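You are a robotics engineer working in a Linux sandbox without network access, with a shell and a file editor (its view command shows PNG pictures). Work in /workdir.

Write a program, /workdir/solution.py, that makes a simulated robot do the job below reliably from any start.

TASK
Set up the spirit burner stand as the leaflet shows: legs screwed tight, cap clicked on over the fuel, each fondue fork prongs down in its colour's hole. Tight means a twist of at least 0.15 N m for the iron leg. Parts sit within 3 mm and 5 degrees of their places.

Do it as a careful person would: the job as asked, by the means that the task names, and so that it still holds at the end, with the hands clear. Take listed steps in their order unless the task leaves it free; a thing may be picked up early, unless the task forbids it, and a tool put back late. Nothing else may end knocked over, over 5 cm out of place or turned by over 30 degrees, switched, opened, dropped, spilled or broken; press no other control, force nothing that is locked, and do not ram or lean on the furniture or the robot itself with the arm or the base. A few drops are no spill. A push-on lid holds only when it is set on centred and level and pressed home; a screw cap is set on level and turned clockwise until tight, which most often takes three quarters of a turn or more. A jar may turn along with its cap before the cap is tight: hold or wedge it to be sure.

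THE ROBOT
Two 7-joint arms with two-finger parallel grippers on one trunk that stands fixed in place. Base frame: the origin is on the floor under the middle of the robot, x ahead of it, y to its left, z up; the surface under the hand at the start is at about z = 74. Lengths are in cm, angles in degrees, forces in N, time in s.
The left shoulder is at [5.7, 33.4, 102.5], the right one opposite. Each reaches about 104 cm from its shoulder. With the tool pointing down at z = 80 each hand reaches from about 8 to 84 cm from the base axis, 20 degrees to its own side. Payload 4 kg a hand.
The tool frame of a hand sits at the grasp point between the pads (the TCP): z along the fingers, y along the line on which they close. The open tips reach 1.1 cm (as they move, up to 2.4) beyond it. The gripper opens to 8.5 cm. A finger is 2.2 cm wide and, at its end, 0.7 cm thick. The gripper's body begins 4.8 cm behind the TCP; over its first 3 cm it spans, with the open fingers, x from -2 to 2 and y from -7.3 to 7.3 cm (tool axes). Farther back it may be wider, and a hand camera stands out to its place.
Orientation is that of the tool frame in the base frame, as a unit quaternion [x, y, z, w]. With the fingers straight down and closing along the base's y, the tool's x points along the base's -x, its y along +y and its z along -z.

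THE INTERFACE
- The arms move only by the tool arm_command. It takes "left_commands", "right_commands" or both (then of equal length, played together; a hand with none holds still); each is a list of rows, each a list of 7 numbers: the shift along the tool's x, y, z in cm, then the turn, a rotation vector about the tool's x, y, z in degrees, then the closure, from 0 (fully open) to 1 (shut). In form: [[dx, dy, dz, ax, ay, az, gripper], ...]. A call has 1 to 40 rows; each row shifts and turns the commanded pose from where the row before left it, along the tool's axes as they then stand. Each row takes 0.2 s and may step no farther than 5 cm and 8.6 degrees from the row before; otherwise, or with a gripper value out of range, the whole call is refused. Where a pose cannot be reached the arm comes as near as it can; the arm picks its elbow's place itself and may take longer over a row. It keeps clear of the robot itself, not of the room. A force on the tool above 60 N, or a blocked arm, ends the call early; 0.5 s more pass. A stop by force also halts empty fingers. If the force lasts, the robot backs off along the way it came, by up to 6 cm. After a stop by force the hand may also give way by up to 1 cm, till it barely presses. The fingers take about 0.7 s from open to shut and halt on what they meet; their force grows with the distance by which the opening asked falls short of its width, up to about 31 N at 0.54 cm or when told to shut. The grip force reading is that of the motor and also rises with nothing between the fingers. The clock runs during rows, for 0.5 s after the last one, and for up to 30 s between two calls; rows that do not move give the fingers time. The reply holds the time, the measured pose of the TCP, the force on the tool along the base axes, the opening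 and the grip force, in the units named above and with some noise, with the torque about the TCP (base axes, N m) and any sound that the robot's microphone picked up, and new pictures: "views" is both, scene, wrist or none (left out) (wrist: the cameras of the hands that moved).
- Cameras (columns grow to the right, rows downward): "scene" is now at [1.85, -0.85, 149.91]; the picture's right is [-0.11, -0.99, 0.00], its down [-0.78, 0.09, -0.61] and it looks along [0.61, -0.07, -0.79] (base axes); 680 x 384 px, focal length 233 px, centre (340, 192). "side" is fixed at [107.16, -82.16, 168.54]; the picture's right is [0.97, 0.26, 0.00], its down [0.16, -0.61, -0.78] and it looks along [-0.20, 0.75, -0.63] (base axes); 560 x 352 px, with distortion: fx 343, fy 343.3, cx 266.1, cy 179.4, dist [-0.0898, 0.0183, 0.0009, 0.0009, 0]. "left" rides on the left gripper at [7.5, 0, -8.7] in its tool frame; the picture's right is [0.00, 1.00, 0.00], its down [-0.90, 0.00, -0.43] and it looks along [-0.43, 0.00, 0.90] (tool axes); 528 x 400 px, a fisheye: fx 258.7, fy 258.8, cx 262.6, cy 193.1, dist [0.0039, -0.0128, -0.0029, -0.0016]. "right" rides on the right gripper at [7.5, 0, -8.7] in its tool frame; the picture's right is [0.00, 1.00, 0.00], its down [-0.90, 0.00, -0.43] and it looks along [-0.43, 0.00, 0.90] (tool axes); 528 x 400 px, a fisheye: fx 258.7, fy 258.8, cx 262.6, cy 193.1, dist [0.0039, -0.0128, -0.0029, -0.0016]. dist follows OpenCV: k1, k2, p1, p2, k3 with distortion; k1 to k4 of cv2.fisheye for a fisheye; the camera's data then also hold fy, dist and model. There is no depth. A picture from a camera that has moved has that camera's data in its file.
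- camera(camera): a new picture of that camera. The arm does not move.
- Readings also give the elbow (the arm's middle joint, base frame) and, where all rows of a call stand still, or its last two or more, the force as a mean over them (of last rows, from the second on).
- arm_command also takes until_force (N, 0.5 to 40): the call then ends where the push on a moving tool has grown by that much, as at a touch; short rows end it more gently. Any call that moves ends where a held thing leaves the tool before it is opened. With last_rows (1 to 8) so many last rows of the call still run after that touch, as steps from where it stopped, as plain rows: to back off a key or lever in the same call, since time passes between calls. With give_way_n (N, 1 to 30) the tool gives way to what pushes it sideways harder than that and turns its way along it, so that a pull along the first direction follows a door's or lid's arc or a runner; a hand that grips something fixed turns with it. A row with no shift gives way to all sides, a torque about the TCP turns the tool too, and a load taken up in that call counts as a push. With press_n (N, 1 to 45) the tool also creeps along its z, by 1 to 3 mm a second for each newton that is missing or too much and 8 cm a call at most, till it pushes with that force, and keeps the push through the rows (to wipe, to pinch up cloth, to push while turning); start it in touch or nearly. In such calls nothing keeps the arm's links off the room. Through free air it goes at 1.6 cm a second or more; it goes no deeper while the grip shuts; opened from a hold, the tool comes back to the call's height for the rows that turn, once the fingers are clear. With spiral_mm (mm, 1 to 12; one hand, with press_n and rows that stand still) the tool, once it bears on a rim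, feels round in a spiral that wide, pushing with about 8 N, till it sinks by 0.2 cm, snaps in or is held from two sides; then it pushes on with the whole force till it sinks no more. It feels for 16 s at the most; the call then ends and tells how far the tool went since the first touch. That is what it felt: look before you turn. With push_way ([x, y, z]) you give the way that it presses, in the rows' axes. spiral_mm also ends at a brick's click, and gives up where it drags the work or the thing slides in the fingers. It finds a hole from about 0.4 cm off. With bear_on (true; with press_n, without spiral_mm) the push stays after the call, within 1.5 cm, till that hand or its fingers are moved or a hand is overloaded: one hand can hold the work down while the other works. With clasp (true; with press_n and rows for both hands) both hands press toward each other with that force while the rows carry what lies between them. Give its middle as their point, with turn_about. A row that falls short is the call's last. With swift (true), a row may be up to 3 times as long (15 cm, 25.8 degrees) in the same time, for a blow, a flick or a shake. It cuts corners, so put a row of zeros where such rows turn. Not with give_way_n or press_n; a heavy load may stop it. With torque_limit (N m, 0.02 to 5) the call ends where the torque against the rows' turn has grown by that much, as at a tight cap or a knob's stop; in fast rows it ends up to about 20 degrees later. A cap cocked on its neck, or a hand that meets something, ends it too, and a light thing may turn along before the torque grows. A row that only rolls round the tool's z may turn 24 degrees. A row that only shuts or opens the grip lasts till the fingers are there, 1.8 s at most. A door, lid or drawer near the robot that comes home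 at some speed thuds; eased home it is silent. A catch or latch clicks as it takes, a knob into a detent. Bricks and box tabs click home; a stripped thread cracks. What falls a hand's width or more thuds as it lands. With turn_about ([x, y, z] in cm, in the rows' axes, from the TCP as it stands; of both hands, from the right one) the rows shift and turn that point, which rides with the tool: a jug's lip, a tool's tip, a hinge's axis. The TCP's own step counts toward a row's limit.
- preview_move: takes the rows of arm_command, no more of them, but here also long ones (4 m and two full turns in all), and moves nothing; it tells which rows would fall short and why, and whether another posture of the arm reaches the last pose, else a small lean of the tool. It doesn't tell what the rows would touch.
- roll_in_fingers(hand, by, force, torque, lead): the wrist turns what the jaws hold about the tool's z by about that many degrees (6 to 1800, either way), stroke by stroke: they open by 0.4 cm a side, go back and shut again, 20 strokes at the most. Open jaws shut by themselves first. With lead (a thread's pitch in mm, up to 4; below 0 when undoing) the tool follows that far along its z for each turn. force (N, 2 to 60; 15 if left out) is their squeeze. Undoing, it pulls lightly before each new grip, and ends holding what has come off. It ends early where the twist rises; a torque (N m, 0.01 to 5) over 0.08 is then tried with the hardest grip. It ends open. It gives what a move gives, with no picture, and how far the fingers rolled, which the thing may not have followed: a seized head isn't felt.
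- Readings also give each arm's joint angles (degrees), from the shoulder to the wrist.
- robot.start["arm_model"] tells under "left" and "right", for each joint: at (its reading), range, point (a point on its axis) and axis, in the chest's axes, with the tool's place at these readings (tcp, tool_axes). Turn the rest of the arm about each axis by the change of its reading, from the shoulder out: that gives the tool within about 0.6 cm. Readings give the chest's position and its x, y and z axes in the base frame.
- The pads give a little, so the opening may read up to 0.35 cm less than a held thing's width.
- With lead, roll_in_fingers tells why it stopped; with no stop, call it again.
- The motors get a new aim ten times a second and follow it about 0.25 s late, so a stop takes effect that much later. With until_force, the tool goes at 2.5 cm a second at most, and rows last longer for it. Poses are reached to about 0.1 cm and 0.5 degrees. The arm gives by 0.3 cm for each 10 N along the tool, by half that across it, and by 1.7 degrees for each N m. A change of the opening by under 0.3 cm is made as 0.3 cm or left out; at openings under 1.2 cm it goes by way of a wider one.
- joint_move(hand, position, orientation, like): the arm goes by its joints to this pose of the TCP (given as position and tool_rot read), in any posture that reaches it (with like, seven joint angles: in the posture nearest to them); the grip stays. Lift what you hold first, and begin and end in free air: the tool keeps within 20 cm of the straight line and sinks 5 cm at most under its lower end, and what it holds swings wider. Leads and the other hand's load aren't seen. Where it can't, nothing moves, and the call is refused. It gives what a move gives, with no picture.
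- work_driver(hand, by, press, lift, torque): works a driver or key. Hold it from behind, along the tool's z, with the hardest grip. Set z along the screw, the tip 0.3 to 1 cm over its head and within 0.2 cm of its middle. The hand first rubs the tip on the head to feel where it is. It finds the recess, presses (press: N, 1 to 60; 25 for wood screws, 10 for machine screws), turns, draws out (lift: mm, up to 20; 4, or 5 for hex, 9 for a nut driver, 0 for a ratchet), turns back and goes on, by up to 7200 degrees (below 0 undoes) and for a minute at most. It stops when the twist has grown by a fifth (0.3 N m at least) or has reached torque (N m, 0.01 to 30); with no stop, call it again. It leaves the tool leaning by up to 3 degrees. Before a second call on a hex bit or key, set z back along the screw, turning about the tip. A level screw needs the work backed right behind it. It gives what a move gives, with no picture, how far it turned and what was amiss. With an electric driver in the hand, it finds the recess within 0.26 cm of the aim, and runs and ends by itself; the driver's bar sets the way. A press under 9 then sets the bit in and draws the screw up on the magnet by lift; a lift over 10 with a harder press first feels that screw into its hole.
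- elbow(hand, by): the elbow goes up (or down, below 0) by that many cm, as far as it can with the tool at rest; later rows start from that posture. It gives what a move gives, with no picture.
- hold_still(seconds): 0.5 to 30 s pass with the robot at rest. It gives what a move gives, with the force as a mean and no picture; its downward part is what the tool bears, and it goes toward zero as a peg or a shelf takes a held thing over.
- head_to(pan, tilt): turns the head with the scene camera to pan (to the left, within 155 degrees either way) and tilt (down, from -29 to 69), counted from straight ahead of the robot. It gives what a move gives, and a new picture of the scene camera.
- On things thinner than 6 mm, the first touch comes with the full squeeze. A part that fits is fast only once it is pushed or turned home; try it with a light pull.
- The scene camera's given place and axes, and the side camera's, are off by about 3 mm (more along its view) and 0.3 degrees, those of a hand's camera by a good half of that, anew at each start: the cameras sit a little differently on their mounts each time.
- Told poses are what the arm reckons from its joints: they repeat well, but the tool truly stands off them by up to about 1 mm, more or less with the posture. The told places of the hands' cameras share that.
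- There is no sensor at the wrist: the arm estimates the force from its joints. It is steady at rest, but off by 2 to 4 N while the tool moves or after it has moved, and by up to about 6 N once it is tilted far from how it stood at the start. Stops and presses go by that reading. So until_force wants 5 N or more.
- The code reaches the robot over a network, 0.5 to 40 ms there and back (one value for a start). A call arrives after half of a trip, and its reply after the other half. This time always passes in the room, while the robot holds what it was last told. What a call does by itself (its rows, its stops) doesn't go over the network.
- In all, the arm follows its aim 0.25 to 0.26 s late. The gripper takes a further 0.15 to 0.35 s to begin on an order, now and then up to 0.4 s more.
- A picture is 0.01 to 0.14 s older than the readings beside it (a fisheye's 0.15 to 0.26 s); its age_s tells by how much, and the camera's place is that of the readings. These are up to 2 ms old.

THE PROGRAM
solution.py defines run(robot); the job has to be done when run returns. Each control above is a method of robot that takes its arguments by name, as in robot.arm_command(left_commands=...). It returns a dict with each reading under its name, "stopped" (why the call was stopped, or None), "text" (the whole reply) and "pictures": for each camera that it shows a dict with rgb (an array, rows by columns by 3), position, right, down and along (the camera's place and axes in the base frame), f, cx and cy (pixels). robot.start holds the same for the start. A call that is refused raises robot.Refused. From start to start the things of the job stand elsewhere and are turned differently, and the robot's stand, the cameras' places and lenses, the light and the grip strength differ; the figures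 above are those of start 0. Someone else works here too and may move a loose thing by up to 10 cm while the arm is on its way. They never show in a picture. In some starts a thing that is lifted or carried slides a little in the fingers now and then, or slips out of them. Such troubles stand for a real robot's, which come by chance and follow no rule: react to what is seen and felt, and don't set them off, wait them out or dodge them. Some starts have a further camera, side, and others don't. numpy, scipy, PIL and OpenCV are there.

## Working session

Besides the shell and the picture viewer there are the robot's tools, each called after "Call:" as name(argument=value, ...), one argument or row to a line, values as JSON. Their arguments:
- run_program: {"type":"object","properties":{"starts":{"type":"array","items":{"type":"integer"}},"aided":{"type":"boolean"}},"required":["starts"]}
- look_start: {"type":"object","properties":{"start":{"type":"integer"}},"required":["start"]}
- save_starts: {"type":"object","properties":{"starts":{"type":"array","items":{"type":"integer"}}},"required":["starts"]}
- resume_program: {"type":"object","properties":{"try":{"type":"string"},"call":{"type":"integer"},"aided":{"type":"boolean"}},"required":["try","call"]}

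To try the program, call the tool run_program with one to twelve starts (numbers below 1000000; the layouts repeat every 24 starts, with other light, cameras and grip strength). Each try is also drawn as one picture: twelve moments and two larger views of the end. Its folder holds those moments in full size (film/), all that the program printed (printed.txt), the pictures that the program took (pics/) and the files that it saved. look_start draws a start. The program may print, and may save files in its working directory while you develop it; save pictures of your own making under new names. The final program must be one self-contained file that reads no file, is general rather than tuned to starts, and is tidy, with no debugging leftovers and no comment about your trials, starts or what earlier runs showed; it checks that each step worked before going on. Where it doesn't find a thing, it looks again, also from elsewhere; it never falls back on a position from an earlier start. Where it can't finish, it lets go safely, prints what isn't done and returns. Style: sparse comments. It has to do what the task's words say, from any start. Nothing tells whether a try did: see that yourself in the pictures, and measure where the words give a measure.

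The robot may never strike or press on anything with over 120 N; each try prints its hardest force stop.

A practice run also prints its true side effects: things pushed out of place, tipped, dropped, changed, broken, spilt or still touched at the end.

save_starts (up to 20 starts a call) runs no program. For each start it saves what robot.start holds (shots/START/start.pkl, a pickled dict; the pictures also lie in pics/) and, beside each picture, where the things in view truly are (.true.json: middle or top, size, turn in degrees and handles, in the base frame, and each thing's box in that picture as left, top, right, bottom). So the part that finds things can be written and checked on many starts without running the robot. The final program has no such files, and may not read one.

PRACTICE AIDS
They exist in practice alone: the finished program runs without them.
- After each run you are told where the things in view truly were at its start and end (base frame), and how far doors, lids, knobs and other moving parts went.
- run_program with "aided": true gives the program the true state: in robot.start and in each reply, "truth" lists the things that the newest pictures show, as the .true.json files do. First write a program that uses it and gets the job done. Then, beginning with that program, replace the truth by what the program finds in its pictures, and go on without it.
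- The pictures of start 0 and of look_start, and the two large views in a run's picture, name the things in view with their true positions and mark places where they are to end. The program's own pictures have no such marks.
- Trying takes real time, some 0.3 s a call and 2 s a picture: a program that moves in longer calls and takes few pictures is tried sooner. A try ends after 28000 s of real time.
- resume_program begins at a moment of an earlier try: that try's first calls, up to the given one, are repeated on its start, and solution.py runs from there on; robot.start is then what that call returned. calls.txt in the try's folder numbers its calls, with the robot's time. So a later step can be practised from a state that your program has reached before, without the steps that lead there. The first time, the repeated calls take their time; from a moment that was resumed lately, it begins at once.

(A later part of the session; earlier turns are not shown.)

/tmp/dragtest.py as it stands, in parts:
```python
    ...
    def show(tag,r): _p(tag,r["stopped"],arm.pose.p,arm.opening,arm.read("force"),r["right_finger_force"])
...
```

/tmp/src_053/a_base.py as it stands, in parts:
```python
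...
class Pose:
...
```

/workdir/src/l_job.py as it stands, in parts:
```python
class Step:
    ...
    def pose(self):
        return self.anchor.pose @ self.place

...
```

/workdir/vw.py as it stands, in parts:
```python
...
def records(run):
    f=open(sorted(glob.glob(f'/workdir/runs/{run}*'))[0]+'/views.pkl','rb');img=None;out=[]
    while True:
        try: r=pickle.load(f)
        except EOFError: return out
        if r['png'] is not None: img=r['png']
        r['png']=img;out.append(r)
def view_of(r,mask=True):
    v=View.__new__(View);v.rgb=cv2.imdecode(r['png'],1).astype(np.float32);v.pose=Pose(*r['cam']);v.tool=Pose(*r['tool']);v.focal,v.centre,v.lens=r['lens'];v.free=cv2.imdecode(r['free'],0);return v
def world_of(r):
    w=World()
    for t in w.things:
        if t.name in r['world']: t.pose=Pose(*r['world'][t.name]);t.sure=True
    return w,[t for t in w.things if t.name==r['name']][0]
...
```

Call:
run_program(
  starts=[184,186,190,191,192,193,194,195,196,197,198,199],
  aided=true,
)

```text
start 184: the program ran to its end; ended at 1540 s after 849 calls; force stops 0; side effects: none; picture: runs/054_start184/film.png
truly, at the start (base frame, cm): fondue board middle [53.1, 0.7, 77.5], turned 97.0 degrees; burner cup middle [70.5, -10.1, 75.2], turned -39.0 degrees; fuel tin middle [83.6, -29.1, 75.4], turned -75.0 degrees; pot ring middle [45.7, 43.9, 74.7], turned 41.0 degrees; small caquelon middle [80.5, 40.0, 77.4], turned 173.0 degrees; red dipping fork middle [58.9, -19.0, 76.1], turned -86.0 degrees; yellow dipping fork middle [59.1, -23.2, 76.1], turned -86.0 degrees; green dipping fork middle [59.4, -27.3, 76.1], turned -86.0 degrees; blue dipping fork middle [59.6, -31.5, 76.1], turned -86.0 degrees; iron leg middle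 [57.0, 21.2, 75.3], turned 59.0 degrees; iron leg middle [71.3, 5.6, 75.3], turned 168.0 degrees; iron leg middle [39.0, 22.0, 75.3], turned 129.0 degrees; burner cap middle [77.9, -42.5, 75.1], turned 26.0 degrees; fork rest middle [57.3, -25.4, 75.0], turned -86.0 degrees
truly, at the end (base frame, cm): fondue board middle [52.5, 0.6, 77.5], turned 94.0 degrees; burner cup middle [52.8, -3.1, 77.2], turned -25.0 degrees; fuel tin middle [52.9, -3.0, 77.8], turned 45.0 degrees; pot ring middle [52.8, -3.1, 85.3], turned 94.0 degrees; small caquelon middle [55.6, -5.2, 88.9], turned -38.0 degrees; red dipping fork middle [58.2, 12.1, 87.0], turned 123.0 degrees; yellow dipping fork middle [54.3, 11.8, 87.0], turned 124.0 degrees; green dipping fork middle [50.1, 11.5, 87.0], turned 124.0 degrees; blue dipping fork middle [46.1, 11.4, 87.0], turned 139.0 degrees; iron leg middle [46.3, -3.6, 80.7], turned 62.0 degrees; iron leg middle [56.3, -8.4, 80.7], turned 40.0 degrees; burner cap middle [52.8, -3.1, 78.5], turned 123.0 degrees
800 s: the leg 3 met something on the way down
the leg 3 met something on the way down
851 s: the leg 3 slipped out of the fingers
end 1540 s, cpu 53 s, calls 849

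start 186: the program ran to its end; ended at 1473 s after 817 calls; force stops 0; side effects: none; picture: runs/054_start186/film.png
truly, at the start (base frame, cm): fondue board middle [53.8, -2.4, 77.5], turned 128.0 degrees; burner cup middle [74.8, -45.2, 75.2], turned -95.0 degrees; fuel tin middle [87.6, -35.7, 75.4], turned -123.0 degrees; pot ring middle [57.3, 39.5, 74.7], turned 27.0 degrees; small caquelon middle [83.0, 40.4, 77.4], turned -19.0 degrees; red dipping fork middle [65.8, -23.1, 76.1], turned -89.0 degrees; yellow dipping fork middle [65.9, -27.3, 76.1], turned -89.0 degrees; green dipping fork middle [66.0, -31.5, 76.1], turned -89.0 degrees; blue dipping fork middle [66.0, -35.7, 76.1], turned -89.0 degrees; iron leg middle [76.3, 17.4, 75.3], turned 109.0 degrees; iron leg middle [61.0, 18.9, 75.3], turned -168.0 degrees; iron leg middle [76.8, -4.0, 75.3], turned 35.0 degrees; burner cap middle [63.3, -43.5, 75.1], turned 65.0 degrees; fork rest middle [63.9, -29.4, 75.0], turned -89.0 degrees
truly, at the end (base frame, cm): fondue board middle [53.8, -2.5, 77.5], turned 128.0 degrees; burner cup middle [56.1, -5.3, 77.2], turned -43.0 degrees; fuel tin middle [56.0, -5.4, 77.8], turned -72.0 degrees; pot ring middle [56.1, -5.5, 85.3], turned -112.0 degrees; small caquelon middle [59.6, -5.6, 88.9], turned -2.0 degrees; red dipping fork middle [51.7, 9.1, 87.0], turned -22.0 degrees; yellow dipping fork middle [49.4, 7.3, 87.0], turned 99.0 degrees; green dipping fork middle [45.8, 5.2, 87.0], turned 158.0 degrees; blue dipping fork middle [42.4, 2.9, 87.0], turned -172.0 degrees; iron leg middle [62.1, -7.8, 80.7], turned 88.0 degrees; iron leg middle [55.2, 0.9, 80.7], turned 88.0 degrees; iron leg middle [51.1, -9.3, 80.7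], turned 83.0 degrees; burner cap middle [56.1, -5.3, 78.5], turned 104.0 degrees
end 1473 s, cpu 49 s, calls 817

start 190: the program ran to its end; ended at 1535 s after 793 calls; force stops 0; side effects: none; picture: runs/054_start190/film.png
truly, at the start (base frame, cm): fondue board middle [59.9, 4.0, 77.5], turned 89.0 degrees; burner cup middle [76.8, 17.6, 75.2], turned -137.0 degrees; fuel tin middle [76.6, -3.9, 75.4], turned 41.0 degrees; pot ring middle [61.4, 38.8, 74.7], turned -86.0 degrees; small caquelon middle [85.4, 44.6, 77.4], turned 123.0 degrees; red dipping fork middle [54.3, -19.4, 76.1], turned -112.0 degrees; yellow dipping fork middle [52.7, -23.3, 76.1], turned -112.0 degrees; green dipping fork middle [51.1, -27.1, 76.1], turned -112.0 degrees; blue dipping fork middle [49.5, -31.0, 76.1], turned -112.0 degrees; iron leg middle [38.0, 19.5, 75.3], turned -150.0 degrees; iron leg middle [65.4, 24.0, 75.3], turned 173.0 degrees; iron leg middle [42.3, 7.9, 75.3], turned 116.0 degrees; burner cap middle [75.4, -38.4, 75.1], turned -9.0 degrees; fork rest middle [50.0, -24.4, 75.0], turned -112.0 degrees
truly, at the end (base frame, cm): fondue board middle [59.6, 4.1, 77.5], turned 90.0 degrees; burner cup middle [59.7, 0.4, 77.2], turned -152.0 degrees; fuel tin middle [59.8, 0.3, 77.8], turned 101.0 degrees; pot ring middle [59.6, 0.3, 85.3], turned -150.0 degrees; small caquelon middle [62.3, -1.9, 88.9], turned -42.0 degrees; red dipping fork middle [65.8, 14.9, 87.0], turned 120.0 degrees; yellow dipping fork middle [62.1, 15.1, 87.0], turned 119.0 degrees; green dipping fork middle [58.0, 15.3, 87.0], turned 135.0 degrees; blue dipping fork middle [54.0, 15.2, 87.0], turned 135.0 degrees; iron leg middle [53.2, 0.4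, 80.7], turned -114.0 degrees; iron leg middle [62.8, 5.9, 80.7], turned 137.0 degrees; iron leg middle [62.8, -5.2, 80.7], turned 165.0 degrees; burner cap middle [59.7, 0.4, 78.5], turned 35.0 degrees
584 s: the leg 2 slipped out of the fingers
end 1535 s, cpu 50 s, calls 793

start 191: the program ran to its end; ended at 1643 s after 932 calls; force stops 0; side effects: none; picture: runs/054_start191/film.png
truly, at the start (base frame, cm): fondue board middle [61.6, 0.1, 77.5], turned -93.0 degrees; burner cup middle [90.8, -27.5, 75.2], turned -111.0 degrees; fuel tin middle [78.9, 3.8, 75.4], turned -11.0 degrees; pot ring middle [54.9, 41.3, 74.7], turned 47.0 degrees; small caquelon middle [80.9, 43.4, 77.4], turned -50.0 degrees; red dipping fork middle [64.8, -20.8, 76.1], turned -84.0 degrees; yellow dipping fork middle [65.2, -24.9, 76.1], turned -84.0 degrees; green dipping fork middle [65.6, -29.1, 76.1], turned -84.0 degrees; blue dipping fork middle [66.0, -33.3, 76.1], turned -84.0 degrees; iron leg middle [75.6, 19.5, 75.3], turned 86.0 degrees; iron leg middle [61.0, 25.3, 75.3], turned 159.0 degrees; iron leg middle [47.1, -1.3, 75.3], turned 98.0 degrees; burner cap middle [58.5, -43.6, 75.1], turned -58.0 degrees; fork rest middle [63.4, -27.2, 75.0], turned -84.0 degrees
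truly, at the end (base frame, cm): fondue board middle [61.5, 0.3, 77.5], turned -93.0 degrees; burner cup middle [61.7, 4.1, 77.2], turned -13.0 degrees; fuel tin middle [61.8, 4.2, 77.8], turned 33.0 degrees; pot ring middle [61.6, 4.1, 85.3], turned -93.0 degrees; small caquelon middle [59.1, 6.5, 88.9], turned 137.0 degrees; red dipping fork middle [55.5, -9.8, 87.0], turned 116.0 degrees; yellow dipping fork middle [58.7, -10.8, 87.0], turned -18.0 degrees; green dipping fork middle [66.3, -30.7, 76.1], turned -37.0 degrees; blue dipping fork middle [66.0, -33.3, 76.1], turned -84.0 degrees; iron leg middle [68.1, 3.7, 80.7], turned 88.0 degrees; iron leg middle [58.8, 9.8, 80.7], turned 91.0 degrees; iron leg middle [58.2, -1.3, 80.7], turned 77.0 degrees; burner cap middle [61.7, 4.1, 78.5], turned -5.0 degrees
416 s: the leg 1 has slid too far to be screwed in
1204 s: the caquelon is not seen in its place
1479 s: the green fork slipped out of the fingers
1503 s: no way is found to bring the green fork to its place
1514 s: no way is found to bring the green fork to its place
1525 s: no way is found to bring the green fork to its place
1536 s: no way is found to bring the green fork to its place
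1547 s: no way is found to bring the green fork to its place
1558 s: no way is found to bring the green fork to its place
1570 s: no way is found to bring the green fork to its place
1582 s: no way is found to bring the green fork to its place
1592 s: no way is found to bring the green fork to its place
1604 s: no way is found to bring the green fork to its place
1616 s: no way is found to bring the green fork to its place
1626 s: no way is found to bring the green fork to its place
1637 s: no way is found to bring the green fork to its place
Not done: fit the green fork; fit the blue fork; check the stand
end 1643 s, cpu 57 s, calls 932

start 192: the program ran to its end; ended at 1631 s after 874 calls; force stops 0; side effects: none; picture: runs/054_start192/film.png
truly, at the start (base frame, cm): fondue board middle [65.8, 8.7, 77.5], turned -96.0 degrees; burner cup middle [77.0, -15.5, 75.2], turned -16.0 degrees; fuel tin middle [90.0, -22.5, 75.4], turned 110.0 degrees; pot ring middle [46.1, 37.5, 74.7], turned -126.0 degrees; small caquelon middle [80.3, 46.0, 77.4], turned -80.0 degrees; red dipping fork middle [58.4, -13.8, 76.1], turned -99.0 degrees; yellow dipping fork middle [57.7, -17.9, 76.1], turned -99.0 degrees; green dipping fork middle [57.0, -22.1, 76.1], turned -99.0 degrees; blue dipping fork middle [56.4, -26.2, 76.1], turned -99.0 degrees; iron leg middle [39.8, 18.7, 75.3], turned 48.0 degrees; iron leg middle [51.1, 5.3, 75.3], turned -99.0 degrees; iron leg middle [83.4, 14.3, 75.3], turned 69.0 degrees; burner cap middle [71.7, -33.8, 75.1], turned 92.0 degrees; fork rest middle [55.4, -19.7, 75.0], turned -99.0 degrees
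truly, at the end (base frame, cm): fondue board middle [64.7, 10.2, 77.5], turned -94.0 degrees; burner cup middle [65.1, 13.9, 77.2], turned -1.0 degrees; fuel tin middle [65.1, 13.9, 77.8], turned 156.0 degrees; pot ring middle [65.0, 13.9, 85.3], turned -94.0 degrees; small caquelon middle [62.4, 16.3, 88.9], turned 135.0 degrees; red dipping fork middle [58.4, 0.1, 87.0], turned 116.0 degrees; yellow dipping fork middle [61.4, -1.3, 86.9], turned -23.0 degrees; green dipping fork middle [65.9, -1.2, 87.0], turned 11.0 degrees; blue dipping fork middle [69.8, -1.5, 87.0], turned -4.0 degrees; iron leg middle [61.4, 8.6, 80.7], turned 78.0 degrees; iron leg middle [71.4, 13.4, 80.7], turned -117.0 degrees; iron leg middle [62.3, 19.7, 80.7], turned 105.0 degrees; burner cap middle [65.1, 13.9, 78.5], turned 69.0 degrees
end 1631 s, cpu 55 s, calls 874

start 193: the program ran to its end; ended at 1839 s after 1052 calls; force stops 0; side effects: none; picture: runs/054_start193/film.png
truly, at the start (base frame, cm): fondue board middle [58.1, -3.5, 77.5], turned -175.0 degrees; burner cup middle [50.7, 19.5, 75.2], turned 121.0 degrees; fuel tin middle [51.6, 28.1, 75.4], turned -75.0 degrees; pot ring middle [71.3, -48.2, 74.7], turned 60.0 degrees; small caquelon middle [40.2, -45.2, 77.4], turned -90.0 degrees; red dipping fork middle [68.8, 16.6, 76.1], turned 88.0 degrees; yellow dipping fork middle [68.9, 20.8, 76.1], turned 88.0 degrees; green dipping fork middle [69.1, 25.0, 76.1], turned 88.0 degrees; blue dipping fork middle [69.3, 29.2, 76.1], turned 88.0 degrees; iron leg middle [80.1, -8.3, 75.3], turned -12.0 degrees; iron leg middle [73.1, -30.0, 75.3], turned -171.0 degrees; iron leg middle [54.1, -51.4, 75.3], turned -11.0 degrees; burner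 cap middle [39.9, 30.8, 75.1], turned 67.0 degrees; leaflet middle [31.1, -9.5, 87.3], turned 90.0 degrees; fork rest middle [71.0, 22.9, 75.0], turned 88.0 degrees
truly, at the end (base frame, cm): fondue board middle [58.0, -3.5, 77.5], turned -175.0 degrees; burner cup middle [61.8, -3.2, 77.2], turned 114.0 degrees; fuel tin middle [61.8, -3.3, 77.8], turned -78.0 degrees; pot ring middle [61.7, -3.2, 85.3], turned 65.0 degrees; small caquelon middle [63.6, -0.4, 88.9], turned 55.0 degrees; red dipping fork middle [46.5, 1.1, 87.0], turned -25.0 degrees; yellow dipping fork middle [47.4, -2.0, 87.0], turned 141.0 degrees; green dipping fork middle [47.9, -6.0, 87.0], turned 124.0 degrees; blue dipping fork middle [48.3, -10.0, 87.0], turned 125.0 degrees; iron leg middle [55.9, -0.4, 80.7], turned 60.0 degrees; iron leg middle [67.0, 0.5, 80.7], turned -62.0 degrees; iron leg middle [62.3, -9.5, 80.7], turned -78.0 degrees; burner cap middle [61.8, -3.2, 78.5], turned 15.0 degrees
235 s: the burner cap slipped out of the fingers
1313 s: the yellow fork has moved
1457 s: the yellow fork does not go into its place
end 1839 s, cpu 80 s, calls 1052

start 194: the program ran to its end; ended at 1734 s after 946 calls; force stops 0; side effects: none; picture: runs/054_start194/film.png
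truly, at the start (base frame, cm): fondue board middle [63.4, -2.4, 77.5], turned 91.0 degrees; burner cup middle [47.5, 2.6, 75.2], turned 8.0 degrees; fuel tin middle [44.1, 24.4, 75.4], turned -71.0 degrees; pot ring middle [76.3, -35.3, 74.7], turned 75.0 degrees; small caquelon middle [50.1, -42.6, 77.4], turned 84.0 degrees; red dipping fork middle [68.5, 18.2, 76.1], turned 73.0 degrees; yellow dipping fork middle [69.7, 22.2, 76.1], turned 73.0 degrees; green dipping fork middle [70.9, 26.2, 76.1], turned 73.0 degrees; blue dipping fork middle [72.1, 30.2, 76.1], turned 73.0 degrees; iron leg middle [78.1, -2.0, 75.3], turned -111.0 degrees; iron leg middle [82.0, -17.2, 75.3], turned -144.0 degrees; iron leg middle [69.1, -21.6, 75.3], turned 144.0 degrees; burner cap middle [57.2, 41.7, 75.1], turned -89.0 degrees; leaflet middle [32.6, -2.9, 87.3], turned 90.0 degrees
truly, at the end (base frame, cm): fondue board middle [63.2, -2.6, 77.5], turned 91.0 degrees; burner cup middle [63.3, -6.4, 77.2], turned 44.0 degrees; fuel tin middle [63.4, -6.4, 77.8], turned -98.0 degrees; pot ring middle [63.2, -6.4, 85.3], turned 90.0 degrees; small caquelon middle [66.1, -8.7, 88.9], turned -40.0 degrees; red dipping fork middle [69.6, 8.5, 87.0], turned 121.0 degrees; yellow dipping fork middle [65.6, 8.4, 87.0], turned 121.0 degrees; green dipping fork middle [61.6, 8.4, 87.0], turned 121.0 degrees; blue dipping fork middle [57.6, 8.3, 87.0], turned 121.0 degrees; iron leg middle [66.5, -11.9, 80.7], turned -112.0 degrees; iron leg middle [66.4, -0.8, 80.7], turned -52.0 degrees; iron leg middle [56.9, -6.5, 80.7], turned -69.0 degrees; burner cap middle [63.3, -6.4, 78.5], turned -118.0 degrees
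124 s: the burner cup has moved
167 s: the burner cup slipped out of the fingers
214 s: the burner cup slipped out of the fingers
end 1734 s, cpu 87 s, calls 946

start 195: the program ran to its end; ended at 1401 s after 729 calls; force stops 0; side effects: none; picture: runs/054_start195/film.png
truly, at the start (base frame, cm): fondue board middle [56.3, 2.9, 77.5], turned 8.0 degrees; burner cup middle [78.4, -37.2, 75.2], turned 92.0 degrees; fuel tin middle [79.6, -16.5, 75.4], turned 102.0 degrees; pot ring middle [58.3, 41.0, 74.7], turned -94.0 degrees; small caquelon middle [81.5, 40.7, 77.4], turned -45.0 degrees; red dipping fork middle [53.4, -14.6, 76.1], turned -81.0 degrees; yellow dipping fork middle [54.0, -18.8, 76.1], turned -81.0 degrees; green dipping fork middle [54.7, -22.9, 76.1], turned -81.0 degrees; blue dipping fork middle [55.4, -27.0, 76.1], turned -81.0 degrees; iron leg middle [45.1, 19.1, 75.3], turned 104.0 degrees; iron leg middle [38.7, 22.7, 75.3], turned -70.0 degrees; iron leg middle [57.3, 21.3, 75.3], turned 48.0 degrees; burner cap middle [58.7, -43.9, 75.1], turned -179.0 degrees; fork rest middle [52.4, -21.1, 75.0], turned -81.0 degrees
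truly, at the end (base frame, cm): fondue board middle [56.2, 2.9, 77.5], turned 8.0 degrees; burner cup middle [52.5, 2.5, 77.2], turned 176.0 degrees; fuel tin middle [52.5, 2.5, 77.8], turned -174.0 degrees; pot ring middle [52.6, 2.4, 85.3], turned -112.0 degrees; small caquelon middle [50.7, -0.6, 88.9], turned -122.0 degrees; red dipping fork middle [68.3, -1.3, 87.0], turned 113.0 degrees; yellow dipping fork middle [67.8, 1.9, 87.0], turned 36.0 degrees; green dipping fork middle [67.0, 5.7, 87.0], turned 37.0 degrees; blue dipping fork middle [65.9, 9.7, 87.0], turned -22.0 degrees; iron leg middle [58.4, 0.0, 80.7], turned 174.0 degrees; iron leg middle [51.6, 8.8, 80.7], turned 39.0 degrees; iron leg middle [47.4, -1.5, 80.7], turned 70.0 degrees; burner cap middle [52.5, 2.5, 78.5], turned -126.0 degrees
end 1401 s, cpu 44 s, calls 729

start 196: the program ran to its end; ended at 1576 s after 840 calls; force stops 0; side effects: none; picture: runs/054_start196/film.png
truly, at the start (base frame, cm): fondue board middle [59.6, 3.6, 77.5], turned 99.0 degrees; burner cup middle [55.0, -43.0, 75.2], turned -16.0 degrees; fuel tin middle [76.5, -41.8, 75.4], turned -121.0 degrees; pot ring middle [42.6, 35.4, 74.7], turned -13.0 degrees; small caquelon middle [75.9, 34.2, 77.4], turned -88.0 degrees; red dipping fork middle [61.9, -17.4, 76.1], turned -83.0 degrees; yellow dipping fork middle [62.4, -21.6, 76.1], turned -83.0 degrees; green dipping fork middle [62.9, -25.8, 76.1], turned -83.0 degrees; blue dipping fork middle [63.4, -29.9, 76.1], turned -83.0 degrees; iron leg middle [31.8, 8.0, 75.3], turned 48.0 degrees; iron leg middle [57.6, 35.7, 75.3], turned -67.0 degrees; iron leg middle [76.9, 13.4, 75.3], turned 9.0 degrees; burner cap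 middle [82.4, -27.8, 75.1], turned 145.0 degrees; fork rest middle [60.6, -23.9, 75.0], turned -83.0 degrees
truly, at the end (base frame, cm): fondue board middle [59.6, 3.5, 77.5], turned 99.0 degrees; burner cup middle [60.2, -0.3, 77.2], turned 27.0 degrees; fuel tin middle [60.3, -0.2, 77.8], turned -83.0 degrees; pot ring middle [60.2, -0.2, 85.3], turned 99.0 degrees; small caquelon middle [63.3, -2.1, 88.9], turned -31.0 degrees; red dipping fork middle [64.4, 15.4, 87.0], turned 129.0 degrees; yellow dipping fork middle [60.5, 14.8, 87.0], turned 128.0 degrees; green dipping fork middle [56.4, 14.1, 87.0], turned 129.0 degrees; blue dipping fork middle [52.7, 13.6, 87.0], turned 128.0 degrees; iron leg middle [64.2, -5.2, 80.7], turned -108.0 degrees; iron leg middle [53.8, -1.2, 80.7], turned 67.0 degrees; iron leg middle [62.5, 5.7, 80.7], turned -79.0 degrees; burner cap middle [60.2, -0.3, 78.5], turned 129.0 degrees
231 s: the burner cap slipped out of the fingers
856 s: the leg 3 slipped out of the fingers
end 1576 s, cpu 61 s, calls 840

start 197: the program ran to its end; ended at 1923 s after 1075 calls; force stops 0; side effects: none; picture: runs/054_start197/film.png
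truly, at the start (base frame, cm): fondue board middle [70.9, -5.9, 77.5], turned -89.0 degrees; burner cup middle [66.7, 36.8, 75.2], turned -133.0 degrees; fuel tin middle [79.5, 28.2, 75.4], turned -79.0 degrees; pot ring middle [78.7, -38.4, 74.7], turned -8.0 degrees; small caquelon middle [43.7, -42.2, 77.4], turned -139.0 degrees; red dipping fork middle [60.7, 13.1, 76.1], turned 92.0 degrees; yellow dipping fork middle [60.5, 17.3, 76.1], turned 92.0 degrees; green dipping fork middle [60.4, 21.5, 76.1], turned 92.0 degrees; blue dipping fork middle [60.2, 25.7, 76.1], turned 92.0 degrees; iron leg middle [85.9, 10.8, 75.3], turned 60.0 degrees; iron leg middle [52.5, 1.5, 75.3], turned 107.0 degrees; iron leg middle [54.0, -13.4, 75.3], turned -127.0 degrees; burner cap middle [52.7, 35.0, 75.1], turned -125.0 degrees; leaflet middle [36.1, -4.5, 87.3], turned 90.0 degrees; fork rest middle [62.4, 19.4, 75.0], turned 92.0 degrees
truly, at the end (base frame, cm): fondue board middle [63.1, -7.9, 77.5], turned -73.0 degrees; burner cup middle [62.0, -4.3, 77.2], turned -160.0 degrees; fuel tin middle [62.0, -4.4, 77.8], turned -120.0 degrees; pot ring middle [61.9, -4.4, 85.3], turned 47.0 degrees; small caquelon middle [58.8, -3.2, 88.9], turned 157.0 degrees; red dipping fork middle [61.2, -20.1, 87.0], turned 78.0 degrees; yellow dipping fork middle [64.4, -19.4, 87.0], turned 2.0 degrees; green dipping fork middle [68.4, -18.2, 87.0], turned 17.0 degrees; blue dipping fork middle [72.0, -17.0, 87.0], turned 3.0 degrees; iron leg middle [60.6, -10.6, 80.7], turned 78.0 degrees; iron leg middle [68.1, -2.4, 80.7], turned 33.0 degrees; iron leg middle [57.3, 0.0, 80.7], turned 168.0 degrees; burner cap middle [62.0, -4.3, 78.5], turned -150.0 degrees
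end 1923 s, cpu 64 s, calls 1075

start 198: the program ran to its end; ended at 1761 s after 1037 calls; force stops 0; side effects: none; picture: runs/054_start198/film.png
truly, at the start (base frame, cm): fondue board middle [69.5, -4.2, 77.5], turned 90.0 degrees; burner cup middle [52.5, -1.7, 75.2], turned -62.0 degrees; fuel tin middle [74.5, 36.6, 75.4], turned -50.0 degrees; pot ring middle [86.1, -39.8, 74.7], turned -18.0 degrees; small caquelon middle [47.9, -48.2, 77.4], turned -46.0 degrees; red dipping fork middle [65.3, 15.1, 76.1], turned 98.0 degrees; yellow dipping fork middle [64.7, 19.3, 76.1], turned 98.0 degrees; green dipping fork middle [64.1, 23.5, 76.1], turned 98.0 degrees; blue dipping fork middle [63.5, 27.6, 76.1], turned 98.0 degrees; iron leg middle [68.2, -24.0, 75.3], turned -55.0 degrees; iron leg middle [51.5, -13.0, 75.3], turned -127.0 degrees; iron leg middle [88.6, -13.3, 75.3], turned 115.0 degrees; burner cap middle [46.5, 30.6, 75.1], turned 141.0 degrees; leaflet middle [36.1, -4.5, 87.3], turned 90.0 degrees; fork rest middle [66.4, 21.7, 75.0], turned 98.0 degrees
truly, at the end (base frame, cm): fondue board middle [66.2, -9.8, 77.5], turned 87.0 degrees; burner cup middle [66.1, -13.5, 77.2], turned -80.0 degrees; fuel tin middle [66.0, -13.5, 77.8], turned -116.0 degrees; pot ring middle [66.1, -13.5, 85.3], turned -34.0 degrees; small caquelon middle [68.7, -15.7, 88.9], turned -43.0 degrees; red dipping fork middle [73.0, 0.0, 87.0], turned 12.0 degrees; yellow dipping fork middle [69.3, 1.1, 87.0], turned 116.0 degrees; green dipping fork middle [65.3, 1.3, 87.0], turned 116.0 degrees; blue dipping fork middle [61.3, 1.6, 87.0], turned 117.0 degrees; iron leg middle [69.5, -8.1, 80.7], turned -121.0 degrees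; iron leg middle [59.6, -13.1, 80.7], turned -103.0 degrees; iron leg middle [68.9, -19.2, 80.7], turned -152.0 degrees; burner cap middle [66.1, -13.5, 78.5], turned 62.0 degrees
131 s: the leg 3 slipped out of the fingers
611 s: the leg 2 has moved
1100 s: the pot ring slipped out of the fingers
1488 s: the green fork slipped out of the fingers
end 1761 s, cpu 68 s, calls 1037

start 199: the program ran to its end; ended at 1685 s after 996 calls; force stops 0; side effects: none; picture: runs/054_start199/film.png
truly, at the start (base frame, cm): fondue board middle [81.9, -9.1, 77.5], turned -12.0 degrees; burner cup middle [52.9, 8.9, 75.2], turned -4.0 degrees; fuel tin middle [46.2, 12.6, 75.4], turned -13.0 degrees; pot ring middle [66.2, -48.0, 74.7], turned -4.0 degrees; small caquelon middle [47.9, -47.5, 77.4], turned 95.0 degrees; red dipping fork middle [68.9, 8.5, 76.1], turned 83.0 degrees; yellow dipping fork middle [69.4, 12.6, 76.1], turned 83.0 degrees; green dipping fork middle [69.9, 16.8, 76.1], turned 83.0 degrees; blue dipping fork middle [70.5, 21.0, 76.1], turned 83.0 degrees; iron leg middle [58.3, -10.3, 75.3], turned 113.0 degrees; iron leg middle [54.7, -22.5, 75.3], turned 38.0 degrees; iron leg middle [68.3, -32.5, 75.3], turned 13.0 degrees; burner cap middle [50.3, 21.8, 75.1], turned -122.0 degrees; leaflet middle [35.0, -13.4, 87.3], turned 86.0 degrees; fork rest middle [71.6, 14.5, 75.0], turned 83.0 degrees
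truly, at the end (base frame, cm): fondue board middle [69.0, -9.1, 77.5], turned -12.0 degrees; burner cup middle [65.4, -8.3, 77.2], turned -30.0 degrees; fuel tin middle [65.3, -8.3, 77.8], turned -37.0 degrees; pot ring middle [65.2, -8.3, 85.3], turned 108.0 degrees; small caquelon middle [62.5, -10.4, 88.9], turned -142.0 degrees; red dipping fork middle [78.8, -17.4, 87.0], turned 63.0 degrees; yellow dipping fork middle [79.5, -13.3, 87.0], turned 78.0 degrees; green dipping fork middle [80.4, -9.4, 87.0], turned 78.0 degrees; blue dipping fork middle [81.2, -5.7, 87.0], turned 64.0 degrees; iron leg middle [70.1, -12.6, 80.7], turned 54.0 degrees; iron leg middle [66.6, -2.0, 80.7], turned -75.0 degrees; iron leg middle [59.2, -10.3, 80.7], turned -41.0 degrees; burner cap middle [65.4, -8.3, 78.5], turned -150.0 degrees
1314 s: the yellow fork slipped out of the fingers
end 1685 s, cpu 60 s, calls 996
```

```bash
cd /workdir && grep -n "green fork\|blue fork\|!!\|LANDED" runs/054_start191/log.txt | cut -d: -f2- | cut -c1-170 | sed -n '4,24p'; python - <<'E'
from vw import *
R=records('054_start191');rs=[r for r in R if r['name']=='green fork' and r['kind']=='locate']
print([r['n'] for r in rs]);r=rs[-1];v=view_of(r);w,f=world_of(r)
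cv2.imwrite('v/a.png',show(v,[Pose(*r['pose'])@r['edges'],w.forks[3].pose@w.forks[3].skin],3,1.0))
print([(t['name'],t['centre'],t['yaw'],t['tilt']) for t in r['truth'] if 'fork' in t['name']])
E
```

```text
[416s c305] !! 416 s: the leg 1 has slid too far to be screwed in
[445s c326]   LANDED [('iron leg', [60.9, 17.9, 78.7], 0), ('iron leg', [61.0, 25.3, 75.3], 90), ('iron leg', [47.1, -1.3, 75.3], 90)]
[1204s c623] !! 1204 s: the caquelon is not seen in its place
[1446s c796] grasp green fork left cost 5.0 tilt 50 to [ 62.93 -10.35  76.05]
[1465s c805]   locate green fork True 0.89/153 at [ 59.24 -29.72  76.1 ] by [ 0.06 -0.18 -0.  ] 0.1deg
[1468s c808]   locate green fork True 0.97/129 at [ 59.11 -29.75  76.1 ] by [-0.13 -0.02  0.  ] 0.2deg
[1471s c811]   locate green fork True 0.93/103 at [ 59.15 -29.74  76.1 ] by [0.04 0.01 0.  ] 0.2deg
[1478s c819]     fit green fork hand 0.85/61 [-0.02 -0.02 -0.  ] 0.0deg
[1479s c820]   SWING the green fork slipped out of the fingers [ 59.2  81.6 -25.7  23.   74.1  73.6 -92.6] [ 51.14  68.02 -30.09  13.36  52.3   85.71 -89.47] [ 60.35 -27.
[1479s c820] !! 1479 s: the green fork slipped out of the fingers
[1498s c829]   LANDED [('green dipping fork', [66.3, -30.7, 76.1], 90)]
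[1498s c829] survey unsure: [('green fork', [59.0, -30.0])] missing: []
[1503s c833]   locate green fork True 0.95/129 at [ 59.96 -31.87  76.1 ] by [ 0.76 -2.13 -3.93] 6.4deg
[1503s c833] !! 1503 s: no way is found to bring the green fork to its place
[1510s c838] survey unsure: [('green fork', [60.0, -32.0])] missing: []
[1514s c841]   locate green fork True 0.89/153 at [ 59.96 -31.85  76.1 ] by [-0.    0.02  0.  ] 0.1deg
[1514s c841] !! 1514 s: no way is found to bring the green fork to its place
[1522s c846] survey unsure: [('green fork', [60.0, -32.0])] missing: []
[1525s c849]   locate green fork True 0.90/153 at [ 59.95 -31.85  76.1 ] by [-0.01 -0.    0.  ] 0.0deg
[1525s c849] !! 1525 s: no way is found to bring the green fork to its place
[1532s c854] survey unsure: [('green fork', [60.0, -32.0])] missing: []
[30, 805, 808, 811, 833, 841, 849, 857, 865, 873, 881, 889, 897, 905, 913, 921, 929]
[('red dipping fork', [55.5, -9.8, 87.0], 116.0, 3), ('yellow dipping fork', [58.7, -10.8, 87.0], -18.0, 2), ('green dipping fork', [66.3, -30.7, 76.1], -37.0, 90), ('blue dipping fork', [66.0, -33.3, 76.1], -84.0, 90), ('fork rest', [63.4, -27.2, 75.0], -84.0, 0)]
```

View /workdir/v/a.png

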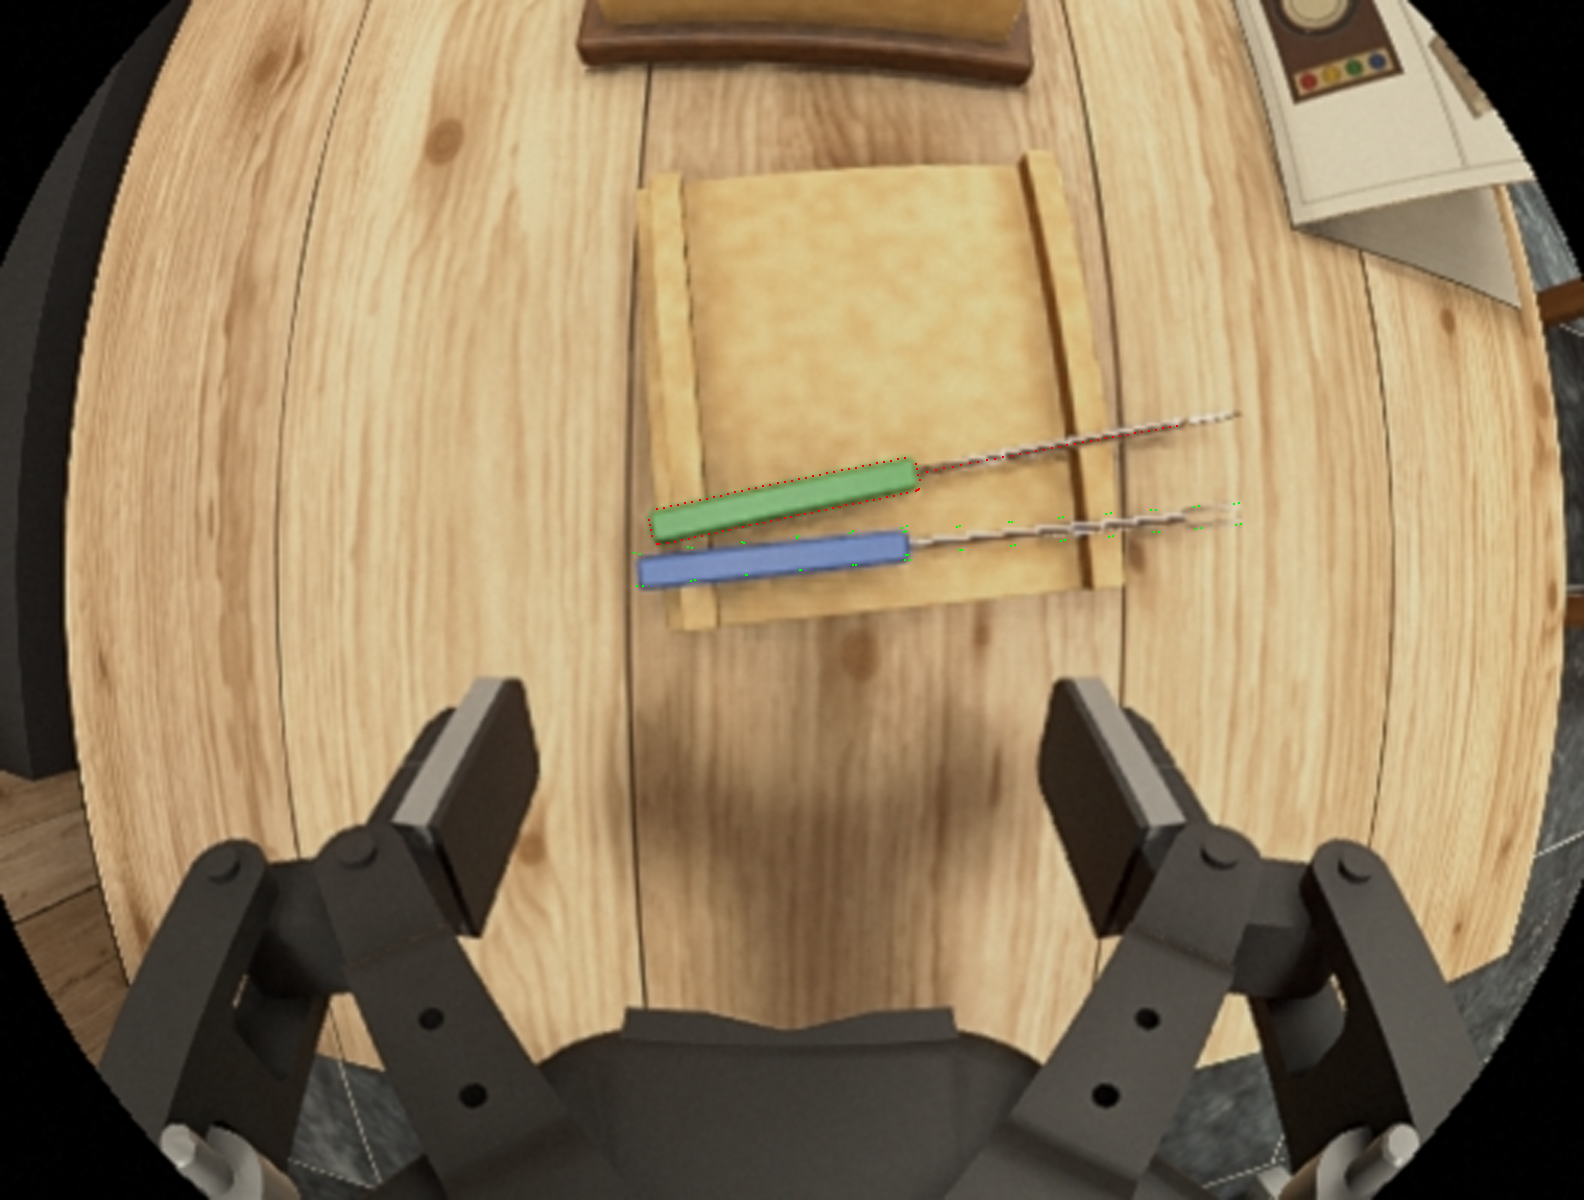

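```bash
cd /workdir && grep -n "def hand_spheres" -A22 src/f_plan.py; grep -n "def hand_room" -A16 src/f_plan.py; cat dry.py | head -40
```

```text
13:def hand_spheres(opening, load=None):
14-    """Rows of x, y, z and radius in the tool frame: both fingers, the palm and what is held."""
15-    half, tip = opening / 2, finger_tip(opening)
16-    finger = np.array([(x, half + 0.38, tip - z, 0.38) for x in (-0.85, 0, 0.85) for z in (0.28, 1.4, 2.7)]
17-                      + [(0, half + 0.8, tip - 1.7, 0.7), (0, half + 0.9, tip - 3.1, 0.8),
18-                         (-0.8, half + 1, tip - 4.8, 1.3), (0.8, half + 1, tip - 4.8, 1.3),
19-                         (0, half + 2, tip - 5.2, 1.5), (0, half / 2 + 3.3, -6.3, 2.1)])
20-    held = np.zeros((0, 4)) if load is None else np.c_[load.in_tool @ load.part.skin, 0 * load.part.skin[:, 0]]
21-    return np.concatenate([finger, finger * [1, -1, 1, 1], PALM, held])
22-
23-
24-def carried(spheres, p, R):
25-    return p[..., None, :] + spheres[:, :3] @ np.swapaxes(R, -1, -2)
26-
27-
28-class Load:
29-    def __init__(self, part, in_tool, hold):
30-        self.part, self.in_tool, self.hold, self.fast = part, in_tool, hold, False
31-        self.gripped = in_tool
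32-
33-    @property
34-    def slide(self):
35-        return norm(self.in_tool @ self.part.pivot - self.gripped @ self.part.pivot)
73:    def hand_room(self, p, R, spheres, skip, most=4.0):
74-        points = carried(spheres, p, R)
75-        return self.world.room(points, spheres[:, 3], skip, most), (points[..., 2] - spheres[:, 3]).min(-1) - TABLE
76-
77-    def postures(self, runs, hands, others, near, skip=()):
78-        """The cost and the first joint angles of the best posture that lasts through each run of poses.
79-
80-        Hands gives, for each pose of a run, the hand's spheres and the room that they need.
81-        """
82-        p, R = (np.array([[getattr(pose, key) for pose in run] for run in runs]) for key in "pR")
83-        cost, best = np.full(len(runs), np.inf), np.zeros((len(runs), 7))
84-        span = norm(p + R @ self.chain.wrist_in_tool - self.chain.points[1])
85-        live = np.flatnonzero(((span > 25) & (span < 72.7)).all(1))
86-        tight = np.zeros(len(runs))
87-        for i, (spheres, need) in enumerate(hands):
88-            gap, height = self.hand_room(p[live, i], R[live, i], spheres, skip)
89-            tight[live] = np.maximum(tight[live], 0.6 / (0.3 + np.maximum(gap - need, 0)))
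# dry.py first last: plans whole jobs on disturbed layouts, with parts teleported
from t10 import *
class FakeRobot:
    class Refused(Exception): pass
    def __init__(s,st): s.start=st
def make(seed):
    s=seed%24;rng=np.random.default_rng(seed);w0,_,_=world(s)
    job=Job(FakeRobot(start(s)));w=job.world;w.low,w.high=vec(24,-62),vec(104,66)
    for a in job.arms: job.link.readings[a.hand+'_joint angles']=a.planner.parked
    for t,u in zip(w.things,w0.things): t.pose,t.sure=u.pose,True
    for t in [*w.legs,w.cup,w.tin,w.cap,w.ring,w.pot]:
        old=t.pose;c=t.centre
        for _ in range(60):
            sh=(rng.random()<.35)*rng.uniform(2,8)*heading(rng.uniform(0,360))
            p=old.about(c,turn(UP,rng.uniform(0,360) if isinstance(t,(Leg,Ring)) else rng.normal(0,15)))+sh
            P=p@t.skin
            if w.room(P[None],0.,[t])[0]>1.5 and (p@t.middle)[0]<max(c[0],88) and (P[:,:2]>w.low+2).all() and (P[:,:2]<w.high).all(): t.pose=p;break
    trail=[]
    def move(part,plan): trail.append(f'{plan.arm.hand[0].upper()}:{part.name[-5:]}>');part.pose=plan.goal
    def drag(plan): trail.append('DRAG');w.put(w.board,plan.goal)
    job.handler.move,job.handler.drag=move,drag
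    job.finder.find=lambda t:None
    return job,trail
def play(seed,upto=12):
    job,trail=make(seed);w=job.world;t0=time.process_time();bad=None
    for step in job.steps[:upto]:
        try:
            job.fetch_board()
            if step.part is w.pot: step.place=flat(step.place.p,w.board.pose.yaw+230-w.ring.pose.yaw)
            plan=job.way_to(step)
            step.place=step.anchor.pose.inverse()@plan.goal;step.part.pose=plan.goal;job.fasten(step);trail.append(plan.arm.hand[0])
        except Failed as e:
            bad=f'FAIL {e} at {step.part.centre.round()} dir {bearing(step.part.pose.z):.0f}';break
    return job,trail,bad,time.process_time()-t0
def one(seed):
    job,trail,bad,t=play(seed,int(os.environ.get('UPTO',12)))
    return f"{seed} {' '.join(trail)} {bad or ''} {t:.0f}s"
if __name__=='__main__':
    from multiprocessing import Pool
    seeds=range(int(sys.argv[1]),int(sys.argv[2])) if len(sys.argv)==3 else list(map(int,sys.argv[2:]))
```

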